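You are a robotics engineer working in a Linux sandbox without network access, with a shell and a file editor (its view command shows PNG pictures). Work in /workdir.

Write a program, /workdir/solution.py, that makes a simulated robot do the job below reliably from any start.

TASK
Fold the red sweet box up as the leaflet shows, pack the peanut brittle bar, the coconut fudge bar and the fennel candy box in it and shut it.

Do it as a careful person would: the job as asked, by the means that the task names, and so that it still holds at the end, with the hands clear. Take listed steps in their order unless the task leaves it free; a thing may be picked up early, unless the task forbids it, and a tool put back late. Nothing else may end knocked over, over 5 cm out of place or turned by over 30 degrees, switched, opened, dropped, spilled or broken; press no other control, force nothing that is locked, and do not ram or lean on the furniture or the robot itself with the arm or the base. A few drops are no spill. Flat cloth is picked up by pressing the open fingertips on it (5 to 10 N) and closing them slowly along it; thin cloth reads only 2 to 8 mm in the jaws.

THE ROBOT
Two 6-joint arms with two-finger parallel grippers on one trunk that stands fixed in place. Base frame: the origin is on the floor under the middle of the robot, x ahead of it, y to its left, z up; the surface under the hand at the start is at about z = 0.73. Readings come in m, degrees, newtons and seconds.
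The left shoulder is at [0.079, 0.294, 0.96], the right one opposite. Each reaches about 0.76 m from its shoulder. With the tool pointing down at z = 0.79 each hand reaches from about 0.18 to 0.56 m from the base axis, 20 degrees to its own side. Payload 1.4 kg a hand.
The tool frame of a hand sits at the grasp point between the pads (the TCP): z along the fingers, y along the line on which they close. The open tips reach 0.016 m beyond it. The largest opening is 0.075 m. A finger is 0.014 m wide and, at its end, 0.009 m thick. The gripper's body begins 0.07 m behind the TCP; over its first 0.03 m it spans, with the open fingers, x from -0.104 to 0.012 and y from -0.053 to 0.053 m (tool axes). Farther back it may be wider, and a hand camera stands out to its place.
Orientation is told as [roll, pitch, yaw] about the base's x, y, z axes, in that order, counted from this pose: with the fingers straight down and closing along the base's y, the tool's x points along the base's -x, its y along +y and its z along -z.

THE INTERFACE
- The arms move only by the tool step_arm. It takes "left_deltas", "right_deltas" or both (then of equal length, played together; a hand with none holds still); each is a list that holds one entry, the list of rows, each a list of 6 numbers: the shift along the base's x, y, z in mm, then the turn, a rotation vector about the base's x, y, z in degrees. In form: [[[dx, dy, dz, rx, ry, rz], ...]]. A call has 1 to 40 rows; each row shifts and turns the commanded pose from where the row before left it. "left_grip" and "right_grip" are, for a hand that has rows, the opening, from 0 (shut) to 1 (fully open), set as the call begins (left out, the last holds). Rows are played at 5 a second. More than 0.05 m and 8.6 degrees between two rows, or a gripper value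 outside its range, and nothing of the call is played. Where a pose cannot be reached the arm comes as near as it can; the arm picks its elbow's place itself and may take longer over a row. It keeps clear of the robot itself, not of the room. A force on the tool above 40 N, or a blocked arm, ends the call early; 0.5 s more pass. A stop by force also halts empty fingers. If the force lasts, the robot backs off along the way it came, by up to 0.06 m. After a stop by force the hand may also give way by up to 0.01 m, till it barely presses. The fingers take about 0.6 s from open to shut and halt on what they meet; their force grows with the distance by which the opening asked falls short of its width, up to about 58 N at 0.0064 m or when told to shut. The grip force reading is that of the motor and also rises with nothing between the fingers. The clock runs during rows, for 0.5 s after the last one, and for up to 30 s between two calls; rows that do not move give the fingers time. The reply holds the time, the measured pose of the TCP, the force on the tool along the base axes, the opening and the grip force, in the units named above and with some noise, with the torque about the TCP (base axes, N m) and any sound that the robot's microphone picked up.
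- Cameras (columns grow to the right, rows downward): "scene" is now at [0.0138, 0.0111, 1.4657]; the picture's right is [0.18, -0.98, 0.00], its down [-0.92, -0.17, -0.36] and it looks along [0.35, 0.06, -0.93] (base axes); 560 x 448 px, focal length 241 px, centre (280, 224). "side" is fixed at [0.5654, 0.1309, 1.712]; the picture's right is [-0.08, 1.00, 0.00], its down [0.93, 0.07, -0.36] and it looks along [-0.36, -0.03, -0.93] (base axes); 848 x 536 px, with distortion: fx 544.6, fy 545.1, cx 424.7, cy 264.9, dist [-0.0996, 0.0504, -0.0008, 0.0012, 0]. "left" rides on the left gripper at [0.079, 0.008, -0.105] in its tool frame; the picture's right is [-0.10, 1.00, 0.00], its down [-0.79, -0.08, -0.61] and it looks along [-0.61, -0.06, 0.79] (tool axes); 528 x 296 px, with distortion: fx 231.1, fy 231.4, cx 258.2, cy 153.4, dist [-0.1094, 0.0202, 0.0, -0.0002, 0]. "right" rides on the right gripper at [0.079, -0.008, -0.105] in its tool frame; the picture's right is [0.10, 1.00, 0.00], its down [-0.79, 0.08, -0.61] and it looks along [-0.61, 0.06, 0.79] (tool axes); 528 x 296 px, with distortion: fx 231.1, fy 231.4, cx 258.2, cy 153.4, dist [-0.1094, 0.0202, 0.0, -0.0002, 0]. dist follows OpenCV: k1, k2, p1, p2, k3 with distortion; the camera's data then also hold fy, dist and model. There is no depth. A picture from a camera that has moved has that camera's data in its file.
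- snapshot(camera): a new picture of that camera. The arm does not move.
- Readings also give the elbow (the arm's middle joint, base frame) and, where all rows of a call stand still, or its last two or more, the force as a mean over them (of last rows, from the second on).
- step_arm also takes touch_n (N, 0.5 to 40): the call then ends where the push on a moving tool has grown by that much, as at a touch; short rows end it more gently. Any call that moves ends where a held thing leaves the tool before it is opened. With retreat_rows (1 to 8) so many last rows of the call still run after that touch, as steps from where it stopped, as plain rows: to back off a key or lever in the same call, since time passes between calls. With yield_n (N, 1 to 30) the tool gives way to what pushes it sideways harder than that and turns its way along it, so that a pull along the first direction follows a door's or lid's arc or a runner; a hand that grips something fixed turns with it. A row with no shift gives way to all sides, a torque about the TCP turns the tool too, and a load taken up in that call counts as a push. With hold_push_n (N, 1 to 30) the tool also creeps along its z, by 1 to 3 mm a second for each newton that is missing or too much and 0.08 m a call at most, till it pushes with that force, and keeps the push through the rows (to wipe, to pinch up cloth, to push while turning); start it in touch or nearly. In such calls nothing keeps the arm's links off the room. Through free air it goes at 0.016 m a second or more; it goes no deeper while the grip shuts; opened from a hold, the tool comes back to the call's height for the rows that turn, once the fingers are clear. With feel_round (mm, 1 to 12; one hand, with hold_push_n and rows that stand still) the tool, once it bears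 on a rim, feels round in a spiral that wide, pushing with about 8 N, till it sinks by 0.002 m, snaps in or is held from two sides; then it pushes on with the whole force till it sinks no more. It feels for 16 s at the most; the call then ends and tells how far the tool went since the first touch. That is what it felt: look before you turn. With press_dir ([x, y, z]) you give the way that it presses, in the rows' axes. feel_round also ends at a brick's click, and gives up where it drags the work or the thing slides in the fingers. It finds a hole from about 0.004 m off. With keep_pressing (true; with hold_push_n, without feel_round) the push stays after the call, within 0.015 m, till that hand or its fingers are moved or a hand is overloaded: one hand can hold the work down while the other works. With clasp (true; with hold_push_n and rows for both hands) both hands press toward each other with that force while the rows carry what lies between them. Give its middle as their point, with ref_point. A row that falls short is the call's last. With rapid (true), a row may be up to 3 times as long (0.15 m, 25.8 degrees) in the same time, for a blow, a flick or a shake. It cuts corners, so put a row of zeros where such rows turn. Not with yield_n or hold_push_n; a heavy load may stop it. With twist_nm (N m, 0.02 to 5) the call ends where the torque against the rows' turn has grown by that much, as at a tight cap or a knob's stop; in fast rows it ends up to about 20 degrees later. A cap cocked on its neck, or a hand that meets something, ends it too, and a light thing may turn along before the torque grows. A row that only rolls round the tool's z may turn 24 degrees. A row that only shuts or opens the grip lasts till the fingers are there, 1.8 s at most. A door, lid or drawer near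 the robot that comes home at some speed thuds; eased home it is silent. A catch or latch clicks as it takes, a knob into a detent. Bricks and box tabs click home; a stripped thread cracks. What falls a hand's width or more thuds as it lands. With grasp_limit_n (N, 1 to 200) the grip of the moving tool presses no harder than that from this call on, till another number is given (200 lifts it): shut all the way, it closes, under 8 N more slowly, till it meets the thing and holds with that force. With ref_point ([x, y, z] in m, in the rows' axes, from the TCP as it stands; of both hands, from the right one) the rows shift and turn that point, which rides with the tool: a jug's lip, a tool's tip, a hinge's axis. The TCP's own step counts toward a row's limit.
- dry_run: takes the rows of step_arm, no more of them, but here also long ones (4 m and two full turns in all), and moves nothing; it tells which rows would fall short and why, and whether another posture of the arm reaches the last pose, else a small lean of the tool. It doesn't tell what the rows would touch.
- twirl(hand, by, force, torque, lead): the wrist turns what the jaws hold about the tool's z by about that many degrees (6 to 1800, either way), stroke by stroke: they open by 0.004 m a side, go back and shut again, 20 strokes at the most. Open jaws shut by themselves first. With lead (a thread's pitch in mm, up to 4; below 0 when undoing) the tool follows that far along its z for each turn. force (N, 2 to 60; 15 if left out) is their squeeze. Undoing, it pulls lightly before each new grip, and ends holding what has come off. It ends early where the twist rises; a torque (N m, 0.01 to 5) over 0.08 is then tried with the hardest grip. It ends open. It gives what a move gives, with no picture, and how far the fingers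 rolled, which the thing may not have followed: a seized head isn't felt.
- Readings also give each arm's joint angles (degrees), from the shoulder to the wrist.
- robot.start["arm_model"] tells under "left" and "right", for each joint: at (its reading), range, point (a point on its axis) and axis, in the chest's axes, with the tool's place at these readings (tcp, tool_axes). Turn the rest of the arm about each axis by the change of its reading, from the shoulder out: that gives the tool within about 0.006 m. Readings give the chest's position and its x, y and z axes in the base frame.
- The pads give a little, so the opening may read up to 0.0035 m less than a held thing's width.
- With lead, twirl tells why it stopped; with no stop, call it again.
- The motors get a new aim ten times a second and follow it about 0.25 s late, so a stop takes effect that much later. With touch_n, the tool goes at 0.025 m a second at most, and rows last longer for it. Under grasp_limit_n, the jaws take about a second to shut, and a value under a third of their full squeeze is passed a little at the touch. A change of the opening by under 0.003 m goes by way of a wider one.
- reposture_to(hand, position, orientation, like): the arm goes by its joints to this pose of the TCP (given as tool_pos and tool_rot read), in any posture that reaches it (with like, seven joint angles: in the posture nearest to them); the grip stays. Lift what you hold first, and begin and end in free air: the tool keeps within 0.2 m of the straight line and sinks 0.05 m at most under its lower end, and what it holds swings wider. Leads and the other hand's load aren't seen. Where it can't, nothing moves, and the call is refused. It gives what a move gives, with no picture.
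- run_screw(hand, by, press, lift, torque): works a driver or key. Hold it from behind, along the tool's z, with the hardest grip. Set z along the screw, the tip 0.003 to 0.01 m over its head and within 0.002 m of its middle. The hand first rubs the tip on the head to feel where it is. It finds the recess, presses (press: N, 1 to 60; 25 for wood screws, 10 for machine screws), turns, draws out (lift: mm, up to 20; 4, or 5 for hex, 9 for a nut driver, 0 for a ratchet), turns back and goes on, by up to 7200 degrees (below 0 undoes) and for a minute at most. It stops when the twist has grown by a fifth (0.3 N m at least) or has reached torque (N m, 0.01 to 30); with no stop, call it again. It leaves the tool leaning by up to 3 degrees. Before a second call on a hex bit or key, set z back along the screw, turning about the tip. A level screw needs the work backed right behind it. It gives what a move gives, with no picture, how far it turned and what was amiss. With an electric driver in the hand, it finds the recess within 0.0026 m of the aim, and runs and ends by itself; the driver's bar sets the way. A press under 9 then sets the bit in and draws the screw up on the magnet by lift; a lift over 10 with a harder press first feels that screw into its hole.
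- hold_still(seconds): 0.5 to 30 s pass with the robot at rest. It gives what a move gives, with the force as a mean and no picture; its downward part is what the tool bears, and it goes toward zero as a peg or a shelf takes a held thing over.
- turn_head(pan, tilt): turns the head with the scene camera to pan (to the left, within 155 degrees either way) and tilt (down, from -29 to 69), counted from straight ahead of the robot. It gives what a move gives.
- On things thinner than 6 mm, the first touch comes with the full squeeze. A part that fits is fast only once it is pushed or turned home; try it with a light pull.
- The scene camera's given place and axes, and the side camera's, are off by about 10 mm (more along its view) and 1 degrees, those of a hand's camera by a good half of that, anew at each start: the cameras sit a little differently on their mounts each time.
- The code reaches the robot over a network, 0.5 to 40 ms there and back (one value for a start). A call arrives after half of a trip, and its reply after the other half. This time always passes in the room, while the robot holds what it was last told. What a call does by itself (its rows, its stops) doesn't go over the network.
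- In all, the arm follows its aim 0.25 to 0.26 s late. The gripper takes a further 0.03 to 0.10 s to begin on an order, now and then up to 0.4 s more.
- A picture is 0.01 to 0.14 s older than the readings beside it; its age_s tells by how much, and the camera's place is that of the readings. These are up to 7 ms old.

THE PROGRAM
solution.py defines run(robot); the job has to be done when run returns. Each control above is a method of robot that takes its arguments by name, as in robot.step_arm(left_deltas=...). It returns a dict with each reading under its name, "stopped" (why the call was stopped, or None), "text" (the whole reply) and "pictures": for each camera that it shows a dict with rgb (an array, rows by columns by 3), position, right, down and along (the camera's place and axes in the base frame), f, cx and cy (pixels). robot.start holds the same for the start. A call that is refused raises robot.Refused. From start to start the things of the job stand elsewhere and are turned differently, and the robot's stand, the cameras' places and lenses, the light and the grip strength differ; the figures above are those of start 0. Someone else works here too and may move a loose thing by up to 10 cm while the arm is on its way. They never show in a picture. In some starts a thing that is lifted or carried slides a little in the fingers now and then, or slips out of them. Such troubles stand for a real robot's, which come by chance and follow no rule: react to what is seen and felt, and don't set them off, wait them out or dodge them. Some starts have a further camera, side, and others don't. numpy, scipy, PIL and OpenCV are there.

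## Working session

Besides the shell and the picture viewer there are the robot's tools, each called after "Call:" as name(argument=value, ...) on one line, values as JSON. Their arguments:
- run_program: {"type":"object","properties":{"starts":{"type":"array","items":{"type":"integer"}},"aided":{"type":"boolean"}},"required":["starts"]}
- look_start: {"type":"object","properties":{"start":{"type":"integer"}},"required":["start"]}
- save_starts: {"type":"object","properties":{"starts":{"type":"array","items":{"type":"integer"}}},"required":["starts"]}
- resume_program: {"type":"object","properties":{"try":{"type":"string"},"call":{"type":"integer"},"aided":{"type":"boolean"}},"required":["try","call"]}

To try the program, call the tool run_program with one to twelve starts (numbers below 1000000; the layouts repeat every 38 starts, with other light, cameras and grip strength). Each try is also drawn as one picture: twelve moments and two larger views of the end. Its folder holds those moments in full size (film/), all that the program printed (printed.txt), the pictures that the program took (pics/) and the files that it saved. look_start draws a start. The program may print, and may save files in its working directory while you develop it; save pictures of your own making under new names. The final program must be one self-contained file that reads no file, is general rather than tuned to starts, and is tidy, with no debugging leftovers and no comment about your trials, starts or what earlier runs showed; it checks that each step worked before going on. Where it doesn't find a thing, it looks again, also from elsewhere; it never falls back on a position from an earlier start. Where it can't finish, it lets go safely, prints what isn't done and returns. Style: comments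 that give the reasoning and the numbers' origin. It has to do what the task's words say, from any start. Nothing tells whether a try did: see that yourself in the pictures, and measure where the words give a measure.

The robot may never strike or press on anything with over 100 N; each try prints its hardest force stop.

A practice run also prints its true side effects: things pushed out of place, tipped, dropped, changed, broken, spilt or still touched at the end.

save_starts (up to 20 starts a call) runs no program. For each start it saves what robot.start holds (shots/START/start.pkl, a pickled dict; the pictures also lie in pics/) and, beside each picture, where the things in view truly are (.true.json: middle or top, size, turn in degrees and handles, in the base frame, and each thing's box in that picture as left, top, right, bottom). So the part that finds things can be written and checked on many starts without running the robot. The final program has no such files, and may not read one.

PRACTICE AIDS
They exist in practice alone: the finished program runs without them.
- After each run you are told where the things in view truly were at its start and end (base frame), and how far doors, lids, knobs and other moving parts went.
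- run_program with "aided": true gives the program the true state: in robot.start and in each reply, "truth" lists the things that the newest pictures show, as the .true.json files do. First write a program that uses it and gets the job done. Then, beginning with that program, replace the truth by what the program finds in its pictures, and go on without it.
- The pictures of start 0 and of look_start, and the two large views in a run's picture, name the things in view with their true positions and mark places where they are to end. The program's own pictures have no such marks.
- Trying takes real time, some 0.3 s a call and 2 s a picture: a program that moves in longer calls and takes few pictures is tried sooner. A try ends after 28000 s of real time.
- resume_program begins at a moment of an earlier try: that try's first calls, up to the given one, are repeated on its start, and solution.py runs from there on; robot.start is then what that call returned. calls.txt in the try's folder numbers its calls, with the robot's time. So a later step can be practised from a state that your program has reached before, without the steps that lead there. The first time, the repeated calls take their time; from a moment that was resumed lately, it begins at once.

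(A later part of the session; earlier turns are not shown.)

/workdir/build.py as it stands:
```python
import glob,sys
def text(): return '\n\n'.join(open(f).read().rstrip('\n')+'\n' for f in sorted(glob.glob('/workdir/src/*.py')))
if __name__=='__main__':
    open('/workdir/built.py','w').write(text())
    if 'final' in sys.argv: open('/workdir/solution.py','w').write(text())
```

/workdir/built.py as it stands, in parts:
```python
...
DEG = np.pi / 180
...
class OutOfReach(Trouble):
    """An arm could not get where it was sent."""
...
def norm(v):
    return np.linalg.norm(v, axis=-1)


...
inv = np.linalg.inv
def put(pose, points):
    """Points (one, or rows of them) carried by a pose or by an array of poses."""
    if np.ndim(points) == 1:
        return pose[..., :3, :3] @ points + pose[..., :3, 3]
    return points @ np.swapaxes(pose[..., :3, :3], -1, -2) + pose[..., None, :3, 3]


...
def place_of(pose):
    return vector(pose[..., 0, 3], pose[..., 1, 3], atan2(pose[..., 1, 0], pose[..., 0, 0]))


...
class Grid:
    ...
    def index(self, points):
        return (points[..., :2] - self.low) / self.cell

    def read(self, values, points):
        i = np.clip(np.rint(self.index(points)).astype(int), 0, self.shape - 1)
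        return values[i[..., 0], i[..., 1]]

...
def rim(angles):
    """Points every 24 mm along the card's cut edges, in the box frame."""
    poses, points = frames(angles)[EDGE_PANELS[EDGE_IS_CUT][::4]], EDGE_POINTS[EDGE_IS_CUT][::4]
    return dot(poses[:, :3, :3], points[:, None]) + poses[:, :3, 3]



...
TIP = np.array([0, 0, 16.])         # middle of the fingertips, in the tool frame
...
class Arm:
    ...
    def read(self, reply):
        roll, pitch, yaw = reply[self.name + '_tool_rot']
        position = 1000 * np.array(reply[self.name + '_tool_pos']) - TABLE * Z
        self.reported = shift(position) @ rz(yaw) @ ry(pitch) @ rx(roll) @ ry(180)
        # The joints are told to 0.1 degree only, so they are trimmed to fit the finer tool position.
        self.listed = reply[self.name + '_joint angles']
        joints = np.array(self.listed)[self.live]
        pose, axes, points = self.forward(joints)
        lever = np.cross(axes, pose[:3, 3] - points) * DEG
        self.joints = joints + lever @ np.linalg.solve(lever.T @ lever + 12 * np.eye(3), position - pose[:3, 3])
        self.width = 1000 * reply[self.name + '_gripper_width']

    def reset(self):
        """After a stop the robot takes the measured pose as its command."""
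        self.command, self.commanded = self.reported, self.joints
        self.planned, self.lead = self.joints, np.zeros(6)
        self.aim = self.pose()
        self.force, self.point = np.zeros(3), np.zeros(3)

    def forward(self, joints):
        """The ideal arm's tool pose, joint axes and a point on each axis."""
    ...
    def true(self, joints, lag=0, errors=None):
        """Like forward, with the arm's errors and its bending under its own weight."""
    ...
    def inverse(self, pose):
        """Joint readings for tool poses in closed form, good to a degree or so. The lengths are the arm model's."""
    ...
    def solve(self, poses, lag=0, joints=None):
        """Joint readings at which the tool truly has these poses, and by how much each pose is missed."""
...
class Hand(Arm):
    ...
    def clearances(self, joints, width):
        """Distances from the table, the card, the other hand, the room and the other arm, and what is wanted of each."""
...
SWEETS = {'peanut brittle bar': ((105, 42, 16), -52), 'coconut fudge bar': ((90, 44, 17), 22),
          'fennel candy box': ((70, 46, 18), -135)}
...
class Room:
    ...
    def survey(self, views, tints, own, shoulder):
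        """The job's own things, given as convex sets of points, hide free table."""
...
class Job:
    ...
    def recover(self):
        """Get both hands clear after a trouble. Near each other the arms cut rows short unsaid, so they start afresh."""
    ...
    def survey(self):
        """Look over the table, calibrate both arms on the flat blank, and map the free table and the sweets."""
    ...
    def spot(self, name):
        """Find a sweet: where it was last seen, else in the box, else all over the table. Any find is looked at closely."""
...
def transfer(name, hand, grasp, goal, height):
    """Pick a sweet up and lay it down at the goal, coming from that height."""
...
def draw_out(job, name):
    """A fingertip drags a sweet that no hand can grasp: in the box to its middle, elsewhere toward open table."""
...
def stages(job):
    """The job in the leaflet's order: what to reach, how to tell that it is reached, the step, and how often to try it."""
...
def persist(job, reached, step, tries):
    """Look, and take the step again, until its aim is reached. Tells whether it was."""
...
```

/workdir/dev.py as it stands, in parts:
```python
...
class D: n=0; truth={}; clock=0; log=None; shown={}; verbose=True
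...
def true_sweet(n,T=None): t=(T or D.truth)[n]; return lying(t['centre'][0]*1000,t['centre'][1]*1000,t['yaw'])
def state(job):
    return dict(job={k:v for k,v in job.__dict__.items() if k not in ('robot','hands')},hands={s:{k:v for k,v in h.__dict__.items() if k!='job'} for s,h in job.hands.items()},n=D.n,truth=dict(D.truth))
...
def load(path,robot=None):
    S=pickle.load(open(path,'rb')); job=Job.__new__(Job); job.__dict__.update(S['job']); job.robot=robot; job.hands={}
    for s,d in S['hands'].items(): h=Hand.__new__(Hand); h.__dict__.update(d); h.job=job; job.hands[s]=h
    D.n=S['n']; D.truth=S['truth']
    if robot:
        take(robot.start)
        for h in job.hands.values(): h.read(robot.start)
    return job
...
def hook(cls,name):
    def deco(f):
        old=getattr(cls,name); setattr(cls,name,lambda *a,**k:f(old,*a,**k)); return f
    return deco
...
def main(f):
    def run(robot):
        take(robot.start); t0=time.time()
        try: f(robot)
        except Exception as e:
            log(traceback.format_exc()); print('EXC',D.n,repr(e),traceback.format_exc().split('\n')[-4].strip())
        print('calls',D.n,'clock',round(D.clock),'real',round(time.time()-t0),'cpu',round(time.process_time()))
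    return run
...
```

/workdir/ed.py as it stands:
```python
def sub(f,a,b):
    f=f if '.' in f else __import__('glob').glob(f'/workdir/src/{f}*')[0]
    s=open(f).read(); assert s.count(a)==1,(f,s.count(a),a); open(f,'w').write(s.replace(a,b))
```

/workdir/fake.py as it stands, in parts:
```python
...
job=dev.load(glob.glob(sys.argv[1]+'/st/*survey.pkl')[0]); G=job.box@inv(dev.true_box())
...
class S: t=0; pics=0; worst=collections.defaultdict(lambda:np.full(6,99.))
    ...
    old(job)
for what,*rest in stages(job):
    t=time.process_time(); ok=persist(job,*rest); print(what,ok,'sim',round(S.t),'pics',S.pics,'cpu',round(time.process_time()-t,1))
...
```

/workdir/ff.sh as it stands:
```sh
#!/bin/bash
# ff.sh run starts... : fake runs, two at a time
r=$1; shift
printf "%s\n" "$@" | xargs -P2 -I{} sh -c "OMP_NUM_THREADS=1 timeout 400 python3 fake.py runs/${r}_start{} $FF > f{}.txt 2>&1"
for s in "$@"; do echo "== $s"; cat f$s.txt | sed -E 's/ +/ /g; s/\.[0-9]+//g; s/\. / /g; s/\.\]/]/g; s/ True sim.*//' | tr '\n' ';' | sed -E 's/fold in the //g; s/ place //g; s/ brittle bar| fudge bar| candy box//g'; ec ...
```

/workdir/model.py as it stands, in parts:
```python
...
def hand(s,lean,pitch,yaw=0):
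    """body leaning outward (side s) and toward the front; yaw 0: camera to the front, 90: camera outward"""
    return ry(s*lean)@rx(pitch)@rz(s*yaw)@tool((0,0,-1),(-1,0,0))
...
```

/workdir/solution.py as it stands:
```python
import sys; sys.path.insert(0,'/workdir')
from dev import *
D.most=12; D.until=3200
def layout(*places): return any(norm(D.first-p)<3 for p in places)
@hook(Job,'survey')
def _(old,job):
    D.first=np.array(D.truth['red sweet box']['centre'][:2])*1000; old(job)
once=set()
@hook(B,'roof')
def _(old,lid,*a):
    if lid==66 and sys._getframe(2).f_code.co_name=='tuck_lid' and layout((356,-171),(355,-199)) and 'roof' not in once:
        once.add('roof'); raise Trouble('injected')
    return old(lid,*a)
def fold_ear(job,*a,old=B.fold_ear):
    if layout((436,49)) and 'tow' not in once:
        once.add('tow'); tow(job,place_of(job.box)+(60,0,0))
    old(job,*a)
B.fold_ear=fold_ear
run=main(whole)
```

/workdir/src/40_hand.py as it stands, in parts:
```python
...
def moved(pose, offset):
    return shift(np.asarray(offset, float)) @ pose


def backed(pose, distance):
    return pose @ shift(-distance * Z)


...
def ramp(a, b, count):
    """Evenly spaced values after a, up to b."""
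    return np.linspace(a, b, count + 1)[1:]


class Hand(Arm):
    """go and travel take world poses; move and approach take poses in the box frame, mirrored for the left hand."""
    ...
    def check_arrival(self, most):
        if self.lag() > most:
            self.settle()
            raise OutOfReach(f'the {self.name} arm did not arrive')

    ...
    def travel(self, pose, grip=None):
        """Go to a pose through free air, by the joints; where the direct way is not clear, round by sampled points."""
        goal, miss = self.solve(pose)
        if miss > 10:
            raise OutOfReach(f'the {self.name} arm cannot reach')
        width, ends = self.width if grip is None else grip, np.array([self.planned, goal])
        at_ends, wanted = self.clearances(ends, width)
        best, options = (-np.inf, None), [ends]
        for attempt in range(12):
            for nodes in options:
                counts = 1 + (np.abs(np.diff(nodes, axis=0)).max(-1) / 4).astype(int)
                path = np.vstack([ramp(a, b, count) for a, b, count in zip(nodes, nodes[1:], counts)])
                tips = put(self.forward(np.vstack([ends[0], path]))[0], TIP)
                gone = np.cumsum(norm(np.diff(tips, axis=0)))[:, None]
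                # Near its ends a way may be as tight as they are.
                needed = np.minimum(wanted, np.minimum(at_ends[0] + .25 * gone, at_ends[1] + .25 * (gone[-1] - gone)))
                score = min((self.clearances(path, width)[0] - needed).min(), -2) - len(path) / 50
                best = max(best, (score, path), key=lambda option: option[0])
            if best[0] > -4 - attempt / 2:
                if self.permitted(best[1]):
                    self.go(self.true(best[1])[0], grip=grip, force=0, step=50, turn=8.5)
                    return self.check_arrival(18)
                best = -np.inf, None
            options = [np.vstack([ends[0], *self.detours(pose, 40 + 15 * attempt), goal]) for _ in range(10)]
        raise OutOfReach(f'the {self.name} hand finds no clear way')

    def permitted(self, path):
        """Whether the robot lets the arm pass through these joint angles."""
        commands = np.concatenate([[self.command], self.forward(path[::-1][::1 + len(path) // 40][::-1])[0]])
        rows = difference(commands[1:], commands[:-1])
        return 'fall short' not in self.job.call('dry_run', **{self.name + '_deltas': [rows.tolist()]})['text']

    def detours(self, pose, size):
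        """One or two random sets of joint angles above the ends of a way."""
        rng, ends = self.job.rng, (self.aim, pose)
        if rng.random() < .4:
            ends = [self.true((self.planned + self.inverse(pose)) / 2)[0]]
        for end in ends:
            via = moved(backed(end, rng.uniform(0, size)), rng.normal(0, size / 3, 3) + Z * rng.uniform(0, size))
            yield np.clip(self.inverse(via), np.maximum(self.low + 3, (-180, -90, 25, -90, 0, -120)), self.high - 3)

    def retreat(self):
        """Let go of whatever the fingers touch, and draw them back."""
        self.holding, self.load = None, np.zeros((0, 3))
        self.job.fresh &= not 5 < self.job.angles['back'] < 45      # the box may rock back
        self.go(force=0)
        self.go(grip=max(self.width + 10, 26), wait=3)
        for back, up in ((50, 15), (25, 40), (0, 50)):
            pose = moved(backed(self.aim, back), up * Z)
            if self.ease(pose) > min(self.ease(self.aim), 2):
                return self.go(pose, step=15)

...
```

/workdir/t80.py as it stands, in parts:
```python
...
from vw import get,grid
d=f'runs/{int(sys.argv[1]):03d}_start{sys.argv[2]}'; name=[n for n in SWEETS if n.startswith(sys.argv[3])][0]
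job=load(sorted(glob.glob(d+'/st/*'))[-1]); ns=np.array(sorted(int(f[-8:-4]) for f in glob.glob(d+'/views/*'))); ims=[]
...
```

View /workdir/v/a.png

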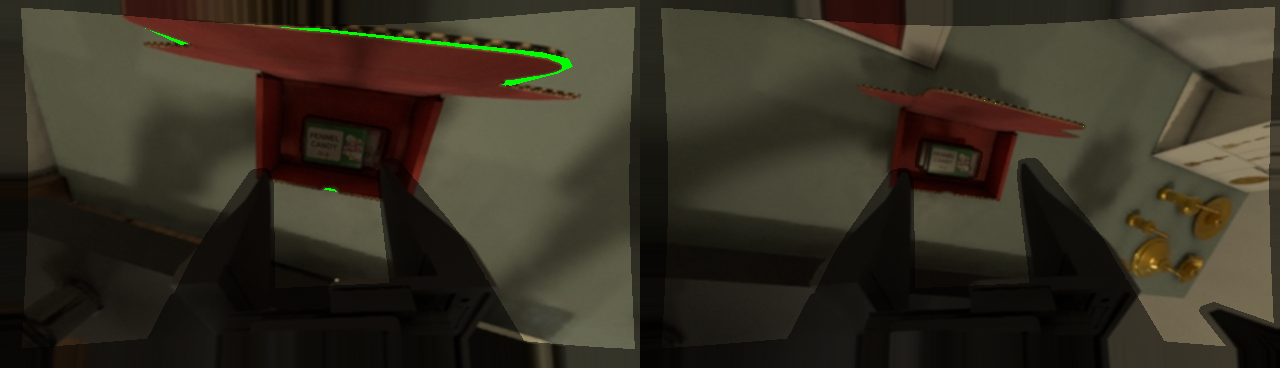

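```bash
cd /workdir; python3 - <<'EOF'
from ed import sub
sub('60','''        effort = np.abs(joints - hand.joints).max(1) / 100
        panels,''','''        nearest = cKDTree(put(self.box, rim(self.angles))).query((poses @ hand.mount)[:, :3, 3])[0]
        effort = np.abs(joints - hand.joints).max(1) / 100 + np.maximum(130 - nearest, 0) / 20      # close up, the card is too thick
        panels,''')
EOF
python3 build.py; time ./ff.sh 097 0 12 31 34
```

```text
== 0
drawn peanut; shoved to [ 227 -125 -9]; moved peanut [280 380 180]; shoved to [ 227 -125 -9]; shoved to [ 228 -149 -36]; shoved to [ 291 -166 -63 ]; shoved to [ 326 -165 -43]; shoved to [ 392 -198 -60 ];[ 392 -198 -60 ] right [12];raise the front wall;[ 405 -200 -36] right [12];[ 300 -120 -24] right [12]; moved coconut [240 240 -90];[ 330 -120 12] right [12];raise the back wall;[ 329 -119 12 ] right [8];back ears;[ 329 -119 12 ] right [12];front ears;[405 -20 30] left [4]; moved fennel [420 360 -60];back ears;[405 -20 18] left [12]; moved coconut [280 300 180];front ears;[345 -40 -12] left [12];[344 -40 -11] left [12];[330 -40 6] left [12];[375 -40 0] left [12];lock the side walls;[374 -40 0 ] right [7];[375 -40 6] right [12];[374 -39 5] right [12];lock the side walls;[374 -39 5] left [8]; moved peanut [370 -40 95];pack the peanut;[374 -39 5] left [7]; moved coconut [370 -40 95];pack the coconut;[374 -39 5] left [6]; moved fennel [370 -40 -84];pack the fennel;[360 -40 0] right [12];lid's wings;[345 -40 6] left [12];lid's wings;[344 -39 5] left [12];fold the tuck flap;[344 -39 5] left [12];shut the lid;
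== 12
[435 0 -60] right [12];raise the front wall;[435 -20 -30] right [12];[405 140 36] left [3]; moved peanut [500 500 -30]; moved coconut [380 460 0];[405 140 0] left [12]; moved fennel [520 400 150];[404 140 36] left [3];[405 140 0] left [12];raise the back wall;[404 139 -0] right [12];back ears;[404 139 -0] right [12];front ears;[405 140 6] left [12];back ears;[404 139 6 ] left [12];front ears;[420 80 6] left [12];[419 80 6] left [12];[420 80 18] left [12];[420 80 12] left [12];lock the side walls;[419 80 12] right [12];[419 80 12] right [12];[419 80 12] right [12];lock the side walls;[420 60 30] left [12];trouble: the left hand finds no clear way; at ['pack:2006', 'g:53', 'transfer:1907', 'travel:701'];[450 60 36] left [12];trouble: the left hand finds no clear way; at ['pack:2006', 'g:53', 'transfer:1907', 'travel:701'];
== 31
 moved peanut [ 300 -560 150]; shoved to [ 318 -164 -51]; shoved to [ 379 -240 -62];[ 379 -240 -62] right [6];raise the front wall;[ 330 -280 -18] right [3]; moved peanut [ 240 -560 150];[ 345 -160 -42] right [8];[ 345 -160 6] right [12]; moved coconut [520 120 60];[ 344 -160 -42 ] right [8];[ 345 -160 6] right [12];raise the back wall;[ 345 -160 0] right [12];back ears;[ 344 -159 -0 ] right [12];front ears;[ 344 -159 -0 ] left [11];back ears;[ 344 -159 -0 ] left [7];front ears;[ 345 -160 -12] left [12];[ 344 -159 -11] left [12];[ 330 -160 -6] left [12];[ 375 -160 -6] left [12];lock the side walls;[ 375 -160 6] right [12];[ 374 -159 6 ] right [12];[ 374 -159 6 ] right [11];lock the side walls;[ 375 -140 -36] right [12];trouble: the right hand finds no clear way; at ['pack:2006', 'g:53', 'transfer:1907', 'travel:701'];[ 405 -100 -36] right [12];trouble: the right hand finds no clear way; at ['pack:2006', 'g:53', 'transfer:1907', 'travel:701'];
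== 34
 moved coconut [ 260 -560 -30]; shoved to [ 365 -247 -39]; shoved to [ 357 -141 -65]; shoved to [ 380 -165 -72];[ 380 -165 -72] right [12];raise the front wall;[ 330 -280 -18] right [3];[ 315 -140 -30] right [9];[ 360 -140 6] right [12];raise the back wall;[ 360 -140 0] right [12];back ears;[ 359 -139 -0 ] right [12];front ears;[ 359 -139 -0 ] left [12];back ears;[ 359 -139 -0 ] left [12];front ears;[ 360 -140 -12] left [11];[ 359 -139 -11] left [12];[ 360 -140 0] left [12];[ 359 -139 0 ] left [7];lock the side walls;[ 405 -140 0] right [12];[ 404 -139 0] right [12];[ 404 -139 0] right [12];lock the side walls;[360 -80 -36] left [5]; moved peanut [ 356 -77 -126];pack the peanut;[359 -80 -36] right [12]; moved coconut [356 -77 53];pack the coconut;[375 -40 -42] left [5]; moved fennel [ 371 -37 -131];pack the fennel;[375 -60 -36] right [12];lid's wings;[ 345 -140 -12] left [12];lid's wings;[ 345 -120 -30] right [12];fold the tuck flap;[ 344 -120 -29] right [12];shut the lid;
real	5m9.668s
user	9m5.676s
sys	0m5.275s
```

```bash
cd /workdir; sed -n 1907p built.py; cat > t84.py <<'EOF'
"""pack from a saved state, kinematically: t84.py run start n"""
import sys,glob,pickle
sys.argv=[sys.argv[0]]+sys.argv[1:]
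import dev
from dev import *
d=f'runs/{int(sys.argv[1]):03d}_start{sys.argv[2]}'
src=open('fake.py').read()
n=int(sys.argv[3]); f=[f for f in sorted(glob.glob(d+'/st/*')) if int(f.split('/')[-1][:4])<=n][-1]
sys.argv=[sys.argv[0],d]
head,tail=src.split("for what,*rest in stages(job):")
exec(head)
j2=dev.load(f); job.box=j2.box; job.angles=j2.angles; job.locked=j2.locked; job.packed=j2.packed; job.sweets=j2.sweets; job.swept=j2.swept; job.moves=j2.moves
for s,h in job.hands.items():
    for k in ('joints','planned','aim','command','reported','commanded','width','lead','errors','mount','holding','force','point'): setattr(h,k,getattr(j2.hands[s],k))
@hook(Hand,'travel')
def _(old,hand,pose,*a):
    try: return old(hand,pose,*a)
    except OutOfReach:
        goal=hand.solve(pose)[0]; print('from',hand.planned,'to',goal,hand.clearances(np.array([hand.planned,goal]),hand.width)[0],put(inv(job.box)@hand.aim,TIP),put(inv(job.box)@pose,TIP))
        path=np.linspace(hand.planned,goal,12); print(hand.clearances(path,hand.width)[0].T); raise
for what,*rest in list(stages(job))[8:11]:
    t=time.process_time(); ok=persist(job,*rest); print(what,ok,'sim',round(S.t),'pics',S.pics,'cpu',round(time.process_time()-t,1))
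EOF
grep -h "STAGE pack" runs/097_start{12,31}/log.txt; OMP_NUM_THREADS=1 python3 t84.py 97 31 $(grep -h "TRY pack" runs/097_start31/log.txt | head -1 | cut -d' ' -f1)
```

```text
            hand.travel(moved(goal @ grasp, height * Z))
736 1479s STAGE pack(peanutbrittlebar)
763 1529s STAGE pack(coconutfudgebar)
803 1598s STAGE pack(fennelcandybox)
```

```bash
cd /workdir; python3 - <<'EOF'
s=open('fake.py').read()
s=s.replace("for what,*rest in stages(job):","""@hook(Hand,'travel')
def _(old,hand,pose,*a):
    try: return old(hand,pose,*a)
    except OutOfReach:
        goal=hand.solve(pose)[0]; print('from',hand.planned,'to',goal,hand.clearances(np.array([hand.planned,goal]),hand.width)[0].tolist() and '',put(inv(job.box)@hand.aim,TIP),put(inv(job.box)@pose,TIP))
        if '-v' in sys.argv: print(hand.clearances(np.linspace(hand.planned,goal,12),hand.width)[0].T); dev.pickle.dump((dev.state(job),hand.side,pose),open('v/s.pkl','wb'))
        raise
for what,*rest in stages(job):""")
open('fake.py','w').write(s)
EOF
(OMP_NUM_THREADS=1 python3 fake.py runs/097_start12 -v > a.txt 2>&1 &); OMP_NUM_THREADS=1 python3 fake.py runs/097_start31 -v > b.txt 2>&1; sleep 5; grep -A6 "^from" a.txt b.txt | cut -c1-150
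```

```text
b.txt:from [-51.06  35.29 103.09  45.83  93.98 -23.65] to [ 31.33  37.21  88.88  58.36  92.62 -25.24]  [419.08 137.75  47.94] [ 0.   -4.   91.94]
b.txt-[[ 45.4   49.5   53.62  57.72  61.79  65.84  69.84  73.79  77.69  81.52  85.29  89.  ]
b.txt- [ 60.    60.    60.    60.    60.    60.    29.45   6.04  -1.03  -1.38  -1.23  17.32]
b.txt- [ 60.    60.    60.    60.    60.    60.    60.    60.    60.    60.    60.    60.  ]
b.txt- [ 18.65  44.11  73.27 102.29 134.87 151.91 110.39  91.   106.71 144.78 182.83 166.56]
b.txt- [581.5  571.18 558.03 542.22 524.68 505.58 485.11 463.3  440.49 410.23 362.17 309.32]]
b.txt-trouble: the right hand finds no clear way
--
b.txt:from [-51.06  35.29 103.09  45.83  94.06 -23.67] to [ 33.7   47.6   70.57  66.26  92.39 -22.89]  [469.09 136.94  47.94] [-0.   -4.   91.94]
b.txt-[[ 45.44  49.58  53.74  57.91  62.06  66.17  70.21  74.18  78.05  81.82  85.47  89.  ]
b.txt- [ 60.    60.    60.    60.    60.    60.    60.    24.93   1.38  -1.49  -1.48  17.32]
b.txt- [ 60.    60.    60.    60.    60.    60.    60.    60.    60.    60.    60.    60.  ]
b.txt- [ 18.65  48.42  80.66 116.55 153.24 127.    77.92  59.35  89.44 129.49 176.91 196.15]
b.txt- [581.5  573.96 562.63 548.13 531.16 511.77 489.11 464.7  438.88 397.54 343.74 283.21]]
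b.txt-trouble: the right hand finds no clear way
```

```bash
cd /workdir; sleep 20; grep -A6 "^from" a.txt | cut -c1-150 | head -8; cp v/s.pkl v/s12.pkl; python3 - <<'EOF'
from ed import sub
s=open('src/40_hand.py').read()
a=s.index("        best, options = (-np.inf, None), [ends]"); b=s.index("    def permitted(")
s=s[:a]+'''        rated, options, rng = [], [ends], self.job.rng
        for attempt in range(20):
            for nodes in options:
                counts = 1 + (np.abs(np.diff(nodes, axis=0)).max(-1) / 4).astype(int)
                path = np.vstack([ramp(a, b, count) for a, b, count in zip(nodes, nodes[1:], counts)])
                tips = put(self.forward(np.vstack([ends[0], path]))[0], TIP)
                gone = np.cumsum(norm(np.diff(tips, axis=0)))[:, None]
                # Near its ends a way may be as tight as they are.
                needed = np.minimum(wanted, np.minimum(at_ends[0] + .25 * gone, at_ends[1] + .25 * (gone[-1] - gone)))
                lacking = np.maximum(needed - self.clearances(path, width)[0], 2).max(1)
                rated.append((lacking.max() + lacking.sum() / 100, lacking.max(), path, nodes))
            rated.sort(key=lambda option: option[0])
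            if rated[0][1] < 3.5 + attempt / 3:
                path = rated.pop(0)[2]
                if self.permitted(path):
                    self.go(self.true(path)[0], grip=grip, force=0, step=50, turn=8.5)
                    return self.check_arrival(18)
                rated = []
            # New detours are tried beside changes to the best ones so far.
            vias = [self.detours(pose, 40 + 12 * attempt) for _ in range(7)]
            vias += [nodes[1:-1] + rng.normal(0, 6, nodes[1:-1].shape) for *_, nodes in rated[:2] * 3 if len(nodes) > 2]
            low = np.maximum(self.low + 3, (-180, -90, 25, -90, 0, -120))
            options = [np.vstack([ends[0], np.clip(via, low, self.high - 3), goal]) for via in vias]
        raise OutOfReach(f'the {self.name} hand finds no clear way')

'''+s[b:]
a=s.index("        for end in ends:\n            via ="); b=s.index("    def retreat(")
s=s[:a]+'''        return np.array([self.inverse(moved(backed(end, rng.uniform(0, size)), rng.normal(0, size / 2.5, 3)
                                            + Z * rng.uniform(0, size))) for end in ends])

'''+s[b:]
open('src/40_hand.py','w').write(s)
EOF
python3 build.py; cat > t85.py <<'EOF'
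import dev,sys
from dev import *
S,side,pose=pickle.load(open(sys.argv[1],'rb')); pickle.dump(S,open('v/tmp.pkl','wb'))
job=load('v/tmp.pkl'); hand=job.hands[side]
def go(self,p,**k): print('ok',len(p),hand.clearances(hand.inverse(p),hand.width)[0].min(0),'top',put(p,TIP)[:,2].max().round(),'tilt',np.arccos(-p[:,2,2]).max()/DEG//1,end=' ')
Hand.go=go; Hand.permitted=lambda *a:True; Hand.check_arrival=lambda *a:None
for seed in range(8):
    job.rng=np.random.default_rng(seed); t=time.process_time()
    try: hand.travel(pose)
    except Trouble: print('fail',end=' ')
    print(round(time.process_time()-t,1))
EOF
OMP_NUM_THREADS=1 python3 t85.py v/s12.pkl
```

```text
from [-21.11  64.92  47.25  65.59  89.03 -48.06] to [ 36.44  49.45  66.29  62.13  88.06 -20.65]  [-341.03  289.35   47.5 ] [ 0.  -4.  91.5]
[[ 45.62  50.19  54.65  58.98  63.19  67.26  71.21  75.03  78.72  82.27  85.7   89.  ]
 [ 60.    60.    60.    60.    60.    60.    60.    15.99  -1.41  -0.93  -1.49  17.7 ]
 [ 60.    60.    60.    60.    60.    60.    60.    60.    60.    60.    60.    60.  ]
 [  9.74  50.79  90.12 122.15 138.02 139.42 153.76 175.61 202.76 232.13 228.95 202.17]
 [588.92 566.86 544.26 521.27 498.08 474.88 450.11 419.51 384.67 346.22 303.67 262.62]]
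trouble: the left hand finds no clear way
--
ok 25 [ 82.2  17.6  60.   22.6 257.7] top 276.0 tilt 19.0 2.8
ok 30 [ 63.6  18.   60.   22.1 268.2] top 391.0 tilt 34.0 2.1
ok 27 [ 79.6  18.   60.   13.2 268.8] top 414.0 tilt 48.0 2.6
ok 23 [ 76.9  15.4  60.   11.4 266.6] top 271.0 tilt 17.0 3.6
ok 25 [ 82.4  18.   60.   30.2 228.8] top 355.0 tilt 28.0 2.9
ok 27 [ 74.4  18.   60.   11.6 252.1] top 327.0 tilt 25.0 2.7
ok 26 [ 69.1  18.   60.   20.3 198.4] top 322.0 tilt 29.0 3.5
ok 31 [ 54.3  18.   60.    9.7 214.2] top 450.0 tilt 45.0 3.0
```

```bash
cd /workdir; cat > solution.py <<'EOF'
from dev import *
def f(robot):
    job=Job(robot); job.survey()
    for name in SWEETS:
        job.spot(name); a=place_of(true_sweet(name))
        try: draw_out(job,name)
        except Trouble as t: print(t); job.recover()
        job.spot(name); print(name[:6],a,'->',place_of(true_sweet(name)),'seen',place_of(inv(D.G)@job.sweets[name]))
run=main(f)
EOF
```

```text
(no output)
```

Call:
run_program(starts=[13,28], aided=true)

```text
start 13: the program crashed; ended at 0 s after 0 calls; force stops 0; side effects: none; picture: runs/100_start13/film.png
truly, at the start (base frame, m): red sweet box middle [0.435, -0.162, 0.731], turned -104.0 degrees; peanut brittle bar middle [0.354, 0.42, 0.738], turned 77.0 degrees; red sweet box inside top [0.439, -0.163, 0.733], turned -104.0 degrees; coconut fudge bar middle [0.488, 0.166, 0.738], turned 13.0 degrees; fennel candy box middle [0.345, 0.15, 0.739], turned 67.0 degrees; red sweet box front wall middle [0.346, -0.14, 0.731], turned to 0.0 degrees (shut 90.0, open 0.0); red sweet box left front ear middle [0.376, -0.028, 0.731], turned to -0.0 degrees (shut 90.0, open 0.0); red sweet box left outer wall middle [0.466, -0.04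, 0.731], turned to -0.0 degrees (shut 90.0, open 0.0); red sweet box right front ear middle [0.319, -0.253, 0.731], turned to -0.0 degrees (shut 90.0, open 0.0); red sweet box left wall top middle [0.475, -0.006, 0.731], turned to 0.0 degrees (shut 90.0, open 0.0); red sweet box left inner wall middle [0.483, 0.029, 0.731], turned to 0.0 degrees (shut 90.0, open 0.0); red sweet box right outer wall middle [0.404, -0.285, 0.731], turned to -0.0 degrees (shut 90.0, open 0.0); red sweet box back wall middle [0.524, -0.185, 0.731], turned to -0.0 degrees (shut 90.0, open 0.0); red sweet box left back ear middle [0.551, -0.072, 0.731], turned to 0.0 degrees (shut 90.0, open 0.0); red sweet box right wall top middle [0.395, -0.319, 0.731], turned to 0.0 degrees (shut 90.0, open 0.0); red sweet box right back ear middle [0.494, -0.297, 0.731], turned to 0.0 degrees (shut 90.0, open 0.0)
truly, at the end (base frame, m): red sweet box middle [0.435, -0.162, 0.731], turned -104.0 degrees; peanut brittle bar middle [0.354, 0.42, 0.738], turned 77.0 degrees; red sweet box inside top [0.439, -0.163, 0.733], turned -104.0 degrees; coconut fudge bar middle [0.488, 0.166, 0.738], turned 13.0 degrees; fennel candy box middle [0.345, 0.15, 0.739], turned 67.0 degrees; red sweet box front wall middle [0.346, -0.14, 0.731], turned to 0.0 degrees (shut 90.0, open 0.0); red sweet box left front ear middle [0.376, -0.028, 0.731], turned to -0.0 degrees (shut 90.0, open 0.0); red sweet box left outer wall middle [0.466, -0.04, 0.731], turned to -0.0 degrees (shut 90.0, open 0.0); red sweet box right front ear middle [0.319, -0.253, 0.731], turned to -0.0 degrees (shut 90.0, open 0.0); red sweet box left wall top middle [0.475, -0.006, 0.731], turned to 0.0 degrees (shut 90.0, open 0.0); red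 sweet box left inner wall middle [0.483, 0.029, 0.731], turned to 0.0 degrees (shut 90.0, open 0.0); red sweet box right outer wall middle [0.404, -0.285, 0.731], turned to -0.0 degrees (shut 90.0, open 0.0); red sweet box back wall middle [0.524, -0.185, 0.731], turned to -0.0 degrees (shut 90.0, open 0.0); red sweet box left back ear middle [0.551, -0.072, 0.731], turned to 0.0 degrees (shut 90.0, open 0.0); red sweet box right wall top middle [0.395, -0.319, 0.731], turned to 0.0 degrees (shut 90.0, open 0.0); red sweet box right back ear middle [0.494, -0.297, 0.731], turned to 0.0 degrees (shut 90.0, open 0.0)
truly, parts that move: red sweet box front wall turns from 90 (shut) to 0 (open) degrees: 0 at the start, 0 to 0 on the way, 0 at the end; red sweet box left front ear turns from 90 (shut) to 0 (open) degrees: -0 at the start, -0 to -0 on the way, -0 at the end; red sweet box left outer wall turns from 90 (shut) to 0 (open) degrees: -0 at the start, -0 to -0 on the way, -0 at the end; red sweet box right front ear turns from 90 (shut) to 0 (open) degrees: -0 at the start, -0 to -0 on the way, -0 at the end; red sweet box left wall top turns from 90 (shut) to 0 (open) degrees: 0 at the start, 0 to 0 on the way, 0 at the end; red sweet box left inner wall turns from 90 (shut) to 0 (open) degrees: 0 at the start, 0 to 0 on the way, 0 at the end; red sweet box right outer wall turns from 90 (shut) to 0 (open) degrees: -0 at the start, -0 to -0 on the way, -0 at the end; red sweet box back wall turns from 90 (shut) to 0 (open) degrees: -0 at the start, -0 to -0 on the way, -0 at the end
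Traceback (most recent call last):
  File "solution.py", line 1, in <module>
    from dev import *
ModuleNotFoundError: No module named 'dev'

start 28: the program crashed; ended at 0 s after 0 calls; force stops 0; side effects: none; picture: runs/100_start28/film.png
truly, at the start (base frame, m): red sweet box middle [0.311, -0.212, 0.731], turned 145.0 degrees; peanut brittle bar middle [0.482, 0.038, 0.738], turned 17.0 degrees; red sweet box inside top [0.309, -0.216, 0.733], turned 145.0 degrees; coconut fudge bar middle [0.561, 0.132, 0.738], turned 156.0 degrees; fennel candy box middle [0.566, -0.027, 0.739], turned 131.0 degrees; red sweet box back wall middle [0.258, -0.287, 0.731], turned to -0.0 degrees (shut 90.0, open 0.0); red sweet box left outer wall middle [0.414, -0.286, 0.731], turned to -0.0 degrees (shut 90.0, open 0.0); red sweet box left back ear middle [0.354, -0.353, 0.731], turned to 0.0 degrees (shut 90.0, open 0.0); red sweet box front wall middle [0.364, -0.138, 0.731], turned to 0.0 degrees (shut 90.0, open 0.0); red sweet box right back ear middle [0.164, -0.218, 0.731], turned to 0.0 degrees (shut 90.0, open 0.0); red sweet box right outer wall middle [0.209, -0.139, 0.731], turned to -0.0 degrees (shut 90.0, open 0.0); red sweet box right front ear middle [0.269, -0.072, 0.731], turned to -0.0 degrees (shut 90.0, open 0.0); red sweet box lid middle [0.206, -0.36, 0.731], turned to -0.0 degrees (shut 90.0, open 0.0); red sweet box left wall top middle [0.443, -0.306, 0.731], turned to 0.0 degrees (shut 90.0, open 0.0); red sweet box left front ear middle [0.458, -0.207, 0.731], turned to -0.0 degrees (shut 90.0, open 0.0); red sweet box left lid wing middle [0.292, -0.422, 0.731], turned to 0.0 degrees (shut 90.0, open 0.0)
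truly, at the end (base frame, m): red sweet box middle [0.311, -0.212, 0.731], turned 145.0 degrees; peanut brittle bar middle [0.482, 0.038, 0.738], turned 17.0 degrees; red sweet box inside top [0.309, -0.216, 0.733], turned 145.0 degrees; coconut fudge bar middle [0.561, 0.132, 0.738], turned 156.0 degrees; fennel candy box middle [0.566, -0.027, 0.739], turned 131.0 degrees; red sweet box back wall middle [0.258, -0.287, 0.731], turned to -0.0 degrees (shut 90.0, open 0.0); red sweet box left outer wall middle [0.414, -0.286, 0.731], turned to -0.0 degrees (shut 90.0, open 0.0); red sweet box left back ear middle [0.354, -0.353, 0.731], turned to 0.0 degrees (shut 90.0, open 0.0); red sweet box front wall middle [0.364, -0.138, 0.731], turned to 0.0 degrees (shut 90.0, open 0.0); red sweet box right back ear middle [0.164, -0.218, 0.731], turned to 0.0 degrees (shut 90.0, open 0.0); red sweet box right outer wall middle [0.209, -0.139, 0.731], turned to -0.0 degrees (shut 90.0, open 0.0); red sweet box right front ear middle [0.269, -0.072, 0.731], turned to -0.0 degrees (shut 90.0, open 0.0); red sweet box lid middle [0.206, -0.36, 0.731], turned to -0.0 degrees (shut 90.0, open 0.0); red sweet box left wall top middle [0.443, -0.306, 0.731], turned to 0.0 degrees (shut 90.0, open 0.0); red sweet box left front ear middle [0.458, -0.207, 0.731], turned to -0.0 degrees (shut 90.0, open 0.0); red sweet box left lid wing middle [0.292, -0.422, 0.731], turned to 0.0 degrees (shut 90.0, open 0.0)
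truly, parts that move: red sweet box back wall turns from 90 (shut) to 0 (open) degrees: -0 at the start, -0 to -0 on the way, -0 at the end; red sweet box left outer wall turns from 90 (shut) to 0 (open) degrees: -0 at the start, -0 to -0 on the way, -0 at the end; red sweet box left back ear turns from 90 (shut) to 0 (open) degrees: 0 at the start, 0 to 0 on the way, 0 at the end; red sweet box front wall turns from 90 (shut) to 0 (open) degrees: 0 at the start, 0 to 0 on the way, 0 at the end; red sweet box right back ear turns from 90 (shut) to 0 (open) degrees: 0 at the start, 0 to 0 on the way, 0 at the end; red sweet box right outer wall turns from 90 (shut) to 0 (open) degrees: -0 at the start, -0 to -0 on the way, -0 at the end; red sweet box right front ear turns from 90 (shut) to 0 (open) degrees: -0 at the start, -0 to -0 on the way, -0 at the end; red sweet box lid turns from 90 (shut) to 0 (open) degrees: -0 at the start, -0 to -0 on the way, -0 at the end
Traceback (most recent call last):
  File "solution.py", line 1, in <module>
    from dev import *
ModuleNotFoundError: No module named 'dev'
```

```bash
cd /workdir; cat solution_097stub.py; sed -i "1i import sys; sys.path.insert(0,'/workdir')" solution.py; head -3 solution.py
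```

```text
import sys; sys.path.insert(0,'/workdir')
from dev import *
D.most=12; D.until=3200
def layout(*places): return any(norm(D.first-p)<3 for p in places)
@hook(Job,'survey')
def _(old,job):
    D.first=np.array(D.truth['red sweet box']['centre'][:2])*1000; old(job)
once=set()
@hook(B,'roof')
def _(old,lid,*a):
    if lid==66 and sys._getframe(2).f_code.co_name=='tuck_lid' and layout((356,-171),(355,-199)) and 'roof' not in once:
        once.add('roof'); raise Trouble('injected')
    return old(lid,*a)
def fold_ear(job,*a,old=B.fold_ear):
    if layout((436,49)) and 'tow' not in once:
        once.add('tow'); tow(job,place_of(job.box)+(60,0,0))
    old(job,*a)
B.fold_ear=fold_ear
run=main(whole)
import sys; sys.path.insert(0,'/workdir')
from dev import *
def f(robot):
```

Call:
run_program(starts=[28], aided=true)

```text
start 28: the program ran to its end; ended at 201 s after 137 calls; force stops 0; side effects: none; picture: runs/101_start28/film.png
truly, at the start (base frame, m): red sweet box middle [0.311, -0.212, 0.731], turned 145.0 degrees; peanut brittle bar middle [0.482, 0.038, 0.738], turned 17.0 degrees; red sweet box inside top [0.309, -0.216, 0.733], turned 145.0 degrees; coconut fudge bar middle [0.561, 0.132, 0.738], turned 156.0 degrees; fennel candy box middle [0.566, -0.027, 0.739], turned 131.0 degrees; red sweet box back wall middle [0.258, -0.287, 0.731], turned to -0.0 degrees (shut 90.0, open 0.0); red sweet box left outer wall middle [0.414, -0.286, 0.731], turned to -0.0 degrees (shut 90.0, open 0.0); red sweet box left back ear middle [0.354, -0.353, 0.731], turned to 0.0 degrees (shut 90.0, open 0.0); red sweet box front wall middle [0.364, -0.138, 0.731], turned to 0.0 degrees (shut 90.0, open 0.0); red sweet box right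 back ear middle [0.164, -0.218, 0.731], turned to 0.0 degrees (shut 90.0, open 0.0); red sweet box right outer wall middle [0.209, -0.139, 0.731], turned to -0.0 degrees (shut 90.0, open 0.0); red sweet box right front ear middle [0.269, -0.072, 0.731], turned to -0.0 degrees (shut 90.0, open 0.0); red sweet box lid middle [0.206, -0.36, 0.731], turned to -0.0 degrees (shut 90.0, open 0.0); red sweet box left wall top middle [0.443, -0.306, 0.731], turned to 0.0 degrees (shut 90.0, open 0.0); red sweet box left front ear middle [0.458, -0.207, 0.731], turned to -0.0 degrees (shut 90.0, open 0.0); red sweet box left lid wing middle [0.292, -0.422, 0.731], turned to 0.0 degrees (shut 90.0, open 0.0)
truly, at the end (base frame, m): red sweet box middle [0.311, -0.212, 0.731], turned 145.0 degrees; peanut brittle bar middle [0.432, 0.033, 0.738], turned 17.0 degrees; red sweet box inside top [0.309, -0.216, 0.733], turned 145.0 degrees; coconut fudge bar middle [0.511, 0.11, 0.738], turned 155.0 degrees; fennel candy box middle [0.513, -0.047, 0.739], turned 131.0 degrees; red sweet box front wall middle [0.364, -0.138, 0.731], turned to 0.0 degrees (shut 90.0, open 0.0); red sweet box left front ear middle [0.458, -0.207, 0.731], turned to -0.0 degrees (shut 90.0, open 0.0); leaflet middle [0.721, -0.171, 0.863], turned -137.0 degrees; red sweet box right front ear middle [0.269, -0.072, 0.731], turned to -0.0 degrees (shut 90.0, open 0.0); red sweet box lid middle [0.206, -0.36, 0.731], turned to -0.0 degrees (shut 90.0, open 0.0); red sweet box back wall middle [0.258, -0.287, 0.731], turned to -0.0 degrees (shut 90.0, open 0.0); red sweet box left lid wing middle [0.292, -0.422, 0.731], turned to 0.0 degrees (shut 90.0, open 0.0); red sweet box left back ear middle [0.354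, -0.353, 0.731], turned to 0.0 degrees (shut 90.0, open 0.0); red sweet box left outer wall middle [0.414, -0.286, 0.731], turned to -0.0 degrees (shut 90.0, open 0.0); red sweet box tuck flap middle [0.156, -0.43, 0.731], turned to -0.0 degrees (shut 90.0, open 0.0); red sweet box left wall top middle [0.443, -0.306, 0.731], turned to 0.0 degrees (shut 90.0, open 0.0)
truly, parts that move: red sweet box back wall turns from 90 (shut) to 0 (open) degrees: -0 at the start, -0 to -0 on the way, -0 at the end; red sweet box left outer wall turns from 90 (shut) to 0 (open) degrees: -0 at the start, -0 to -0 on the way, -0 at the end; red sweet box left back ear turns from 90 (shut) to 0 (open) degrees: 0 at the start, 0 to 0 on the way, 0 at the end; red sweet box front wall turns from 90 (shut) to 0 (open) degrees: 0 at the start, 0 to 0 on the way, 0 at the end; red sweet box right back ear turns from 90 (shut) to 0 (open) degrees: 0 at the start, 0 to 0 on the way, 0 at the end; red sweet box right outer wall turns from 90 (shut) to 0 (open) degrees: -0 at the start, -0 to -0 on the way, -0 at the end; red sweet box right front ear turns from 90 (shut) to 0 (open) degrees: -0 at the start, -0 to -0 on the way, -0 at the end; red sweet box lid turns from 90 (shut) to 0 (open) degrees: -0 at the start, -0 to -0 on the way, -0 at the end
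peanut [482.  38.  17.] -> [432.  33.  17.] seen [431.   34.6  17.3]
coconu [561. 132. 156.] -> [511. 110. 155.] seen [511.  108.6 154.5]
fennel [566. -27. 131.] -> [513. -47. 131.] seen [512.4 -47.3 130. ]
calls 137 clock 201 real 308 cpu 46
```

```bash
cd /workdir
cat t72.py; FF=-s ./ff.sh 101 28 | cut -c1-1200
```

```text
from t71 import *
job=job_of('runs/092_start28'); _,views=t35.get('runs/092_start28')
im=picture=t35.picture(job,views)[::-1,::-1].copy()
lift=Straddle((22,-124),-Y,rz(5)@tilted(15,0,90),48); poses=scoop_poses(front_pinch,18,67,44)+[front_pinch(90)]+lift.poses()
places=np.vstack([place_of(job.box),PLACES]); sc=np.array([rate(job,places,Needs(h,poses,lift.pressing())) for h in job.hands.values()]); print(sc[:,0],place_of(job.box))
for thr in sc.max()-np.array([3,1.5]):
    g=np.flatnonzero(sc.max(0)>thr); d=norm(put(lying(*places[g].T),MIDDLE)-put(job.box,MIDDLE))+np.abs(wrap(places[g,2]-places[0,2]))*2.6
    i=g[d.argmin()]; print(thr,len(g),places[i]+(0,0,90),sc[:,i],d.min())
for o in OUTLINES: m=FLOOR.fill(put(lying(*places[i]),o)); im[m&~grown(m,-1)]=(0,255,0)
im[(FLOOR.points[...,0]<147)&(np.abs(FLOOR.points[...,1])<421)]//=2
cv2.imwrite('v/a.png',cv2.resize(im[::-1,::-1][40:,100:],None,fx=3.5,fy=3.5)[...,::-1])
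show(job,places[i],Needs(job.hands[RIGHT],poses,lift.pressing()))
p=vector(375,-200,-160); show(job,p,Needs(job.hands[RIGHT],poses,lift.pressing())); print(job.room.clearance(put(lying(*way_to(job,p,4).T),rim({}))).min(1), job.room.clearance(put(job.box,rim({}))).min())
== 28
 shoved to [ 316 -222 237]; shoved to [ 317 -215 240]; shoved to [ 301 -271 249]; shoved to [ 309 -256 251]; shoved to [ 307 -274 252]; shoved to [ 305 -291 254]; shoved to [ 314 -273 254]; shoved to [ 316 -285 251 ]; shoved to [ 324 -268 250]; shoved to [ 321 -284 252]; shoved to [ 325 -273 249]; shoved to [ 323 -288 251]; shoved to [ 330 -271 250]; shoved to [ 327 -286 252]; shoved to [ 332 -275 249]; shoved to [ 329 -291 252]; shoved to [ 333 -276 249]; shoved to [ 327 -287 252]; shoved to [ 331 -276 250]; shoved to [ 329 -291 252]; shoved to [ 333 -277 250]; shoved to [ 327 -288 253]; shoved to [ 331 -277 250]; shoved to [ 325 -288 253];raise the front wall False sim 417 pics 24 cpu 68;
```

```bash
cd /workdir; sed -i 's#runs/092_start28#runs/101_start28#g' t72.py; OMP_NUM_THREADS=1 python3 t72.py 2>&1 | cut -c1-200 | tail -32
```

```text
[-31.07 -49.62] [ 322.95 -208.64  144.95]
-3.2149732261896133 2 [ 345. -280. -108.] [ -0.21 -39.4 ] 132.02485447621538
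-1.7149732261896133 1 [ 345. -280. -108.] [ -0.21 -39.4 ] 132.02485447621538
   0 right 0 {'margin': 1} [ 34.  66.  58.  87. 130.  58.]
   1 right 0 {'margin': 9} [ 31.  65.  66.  79. 131.  55.]
   9 right 20 {'guard': 0} [ -7.  33. 154. -24.  60.  24.]
  table 38.209946 rim 1.8856180508931477
   8 right 20 {'guard': 8} [ 34.  33. 130.  13.  95.  10.]
  table 23.409399 rim -5.656853993733724
[-28.28 -34.41 -40.   -16.97] 25.612497329711914
```

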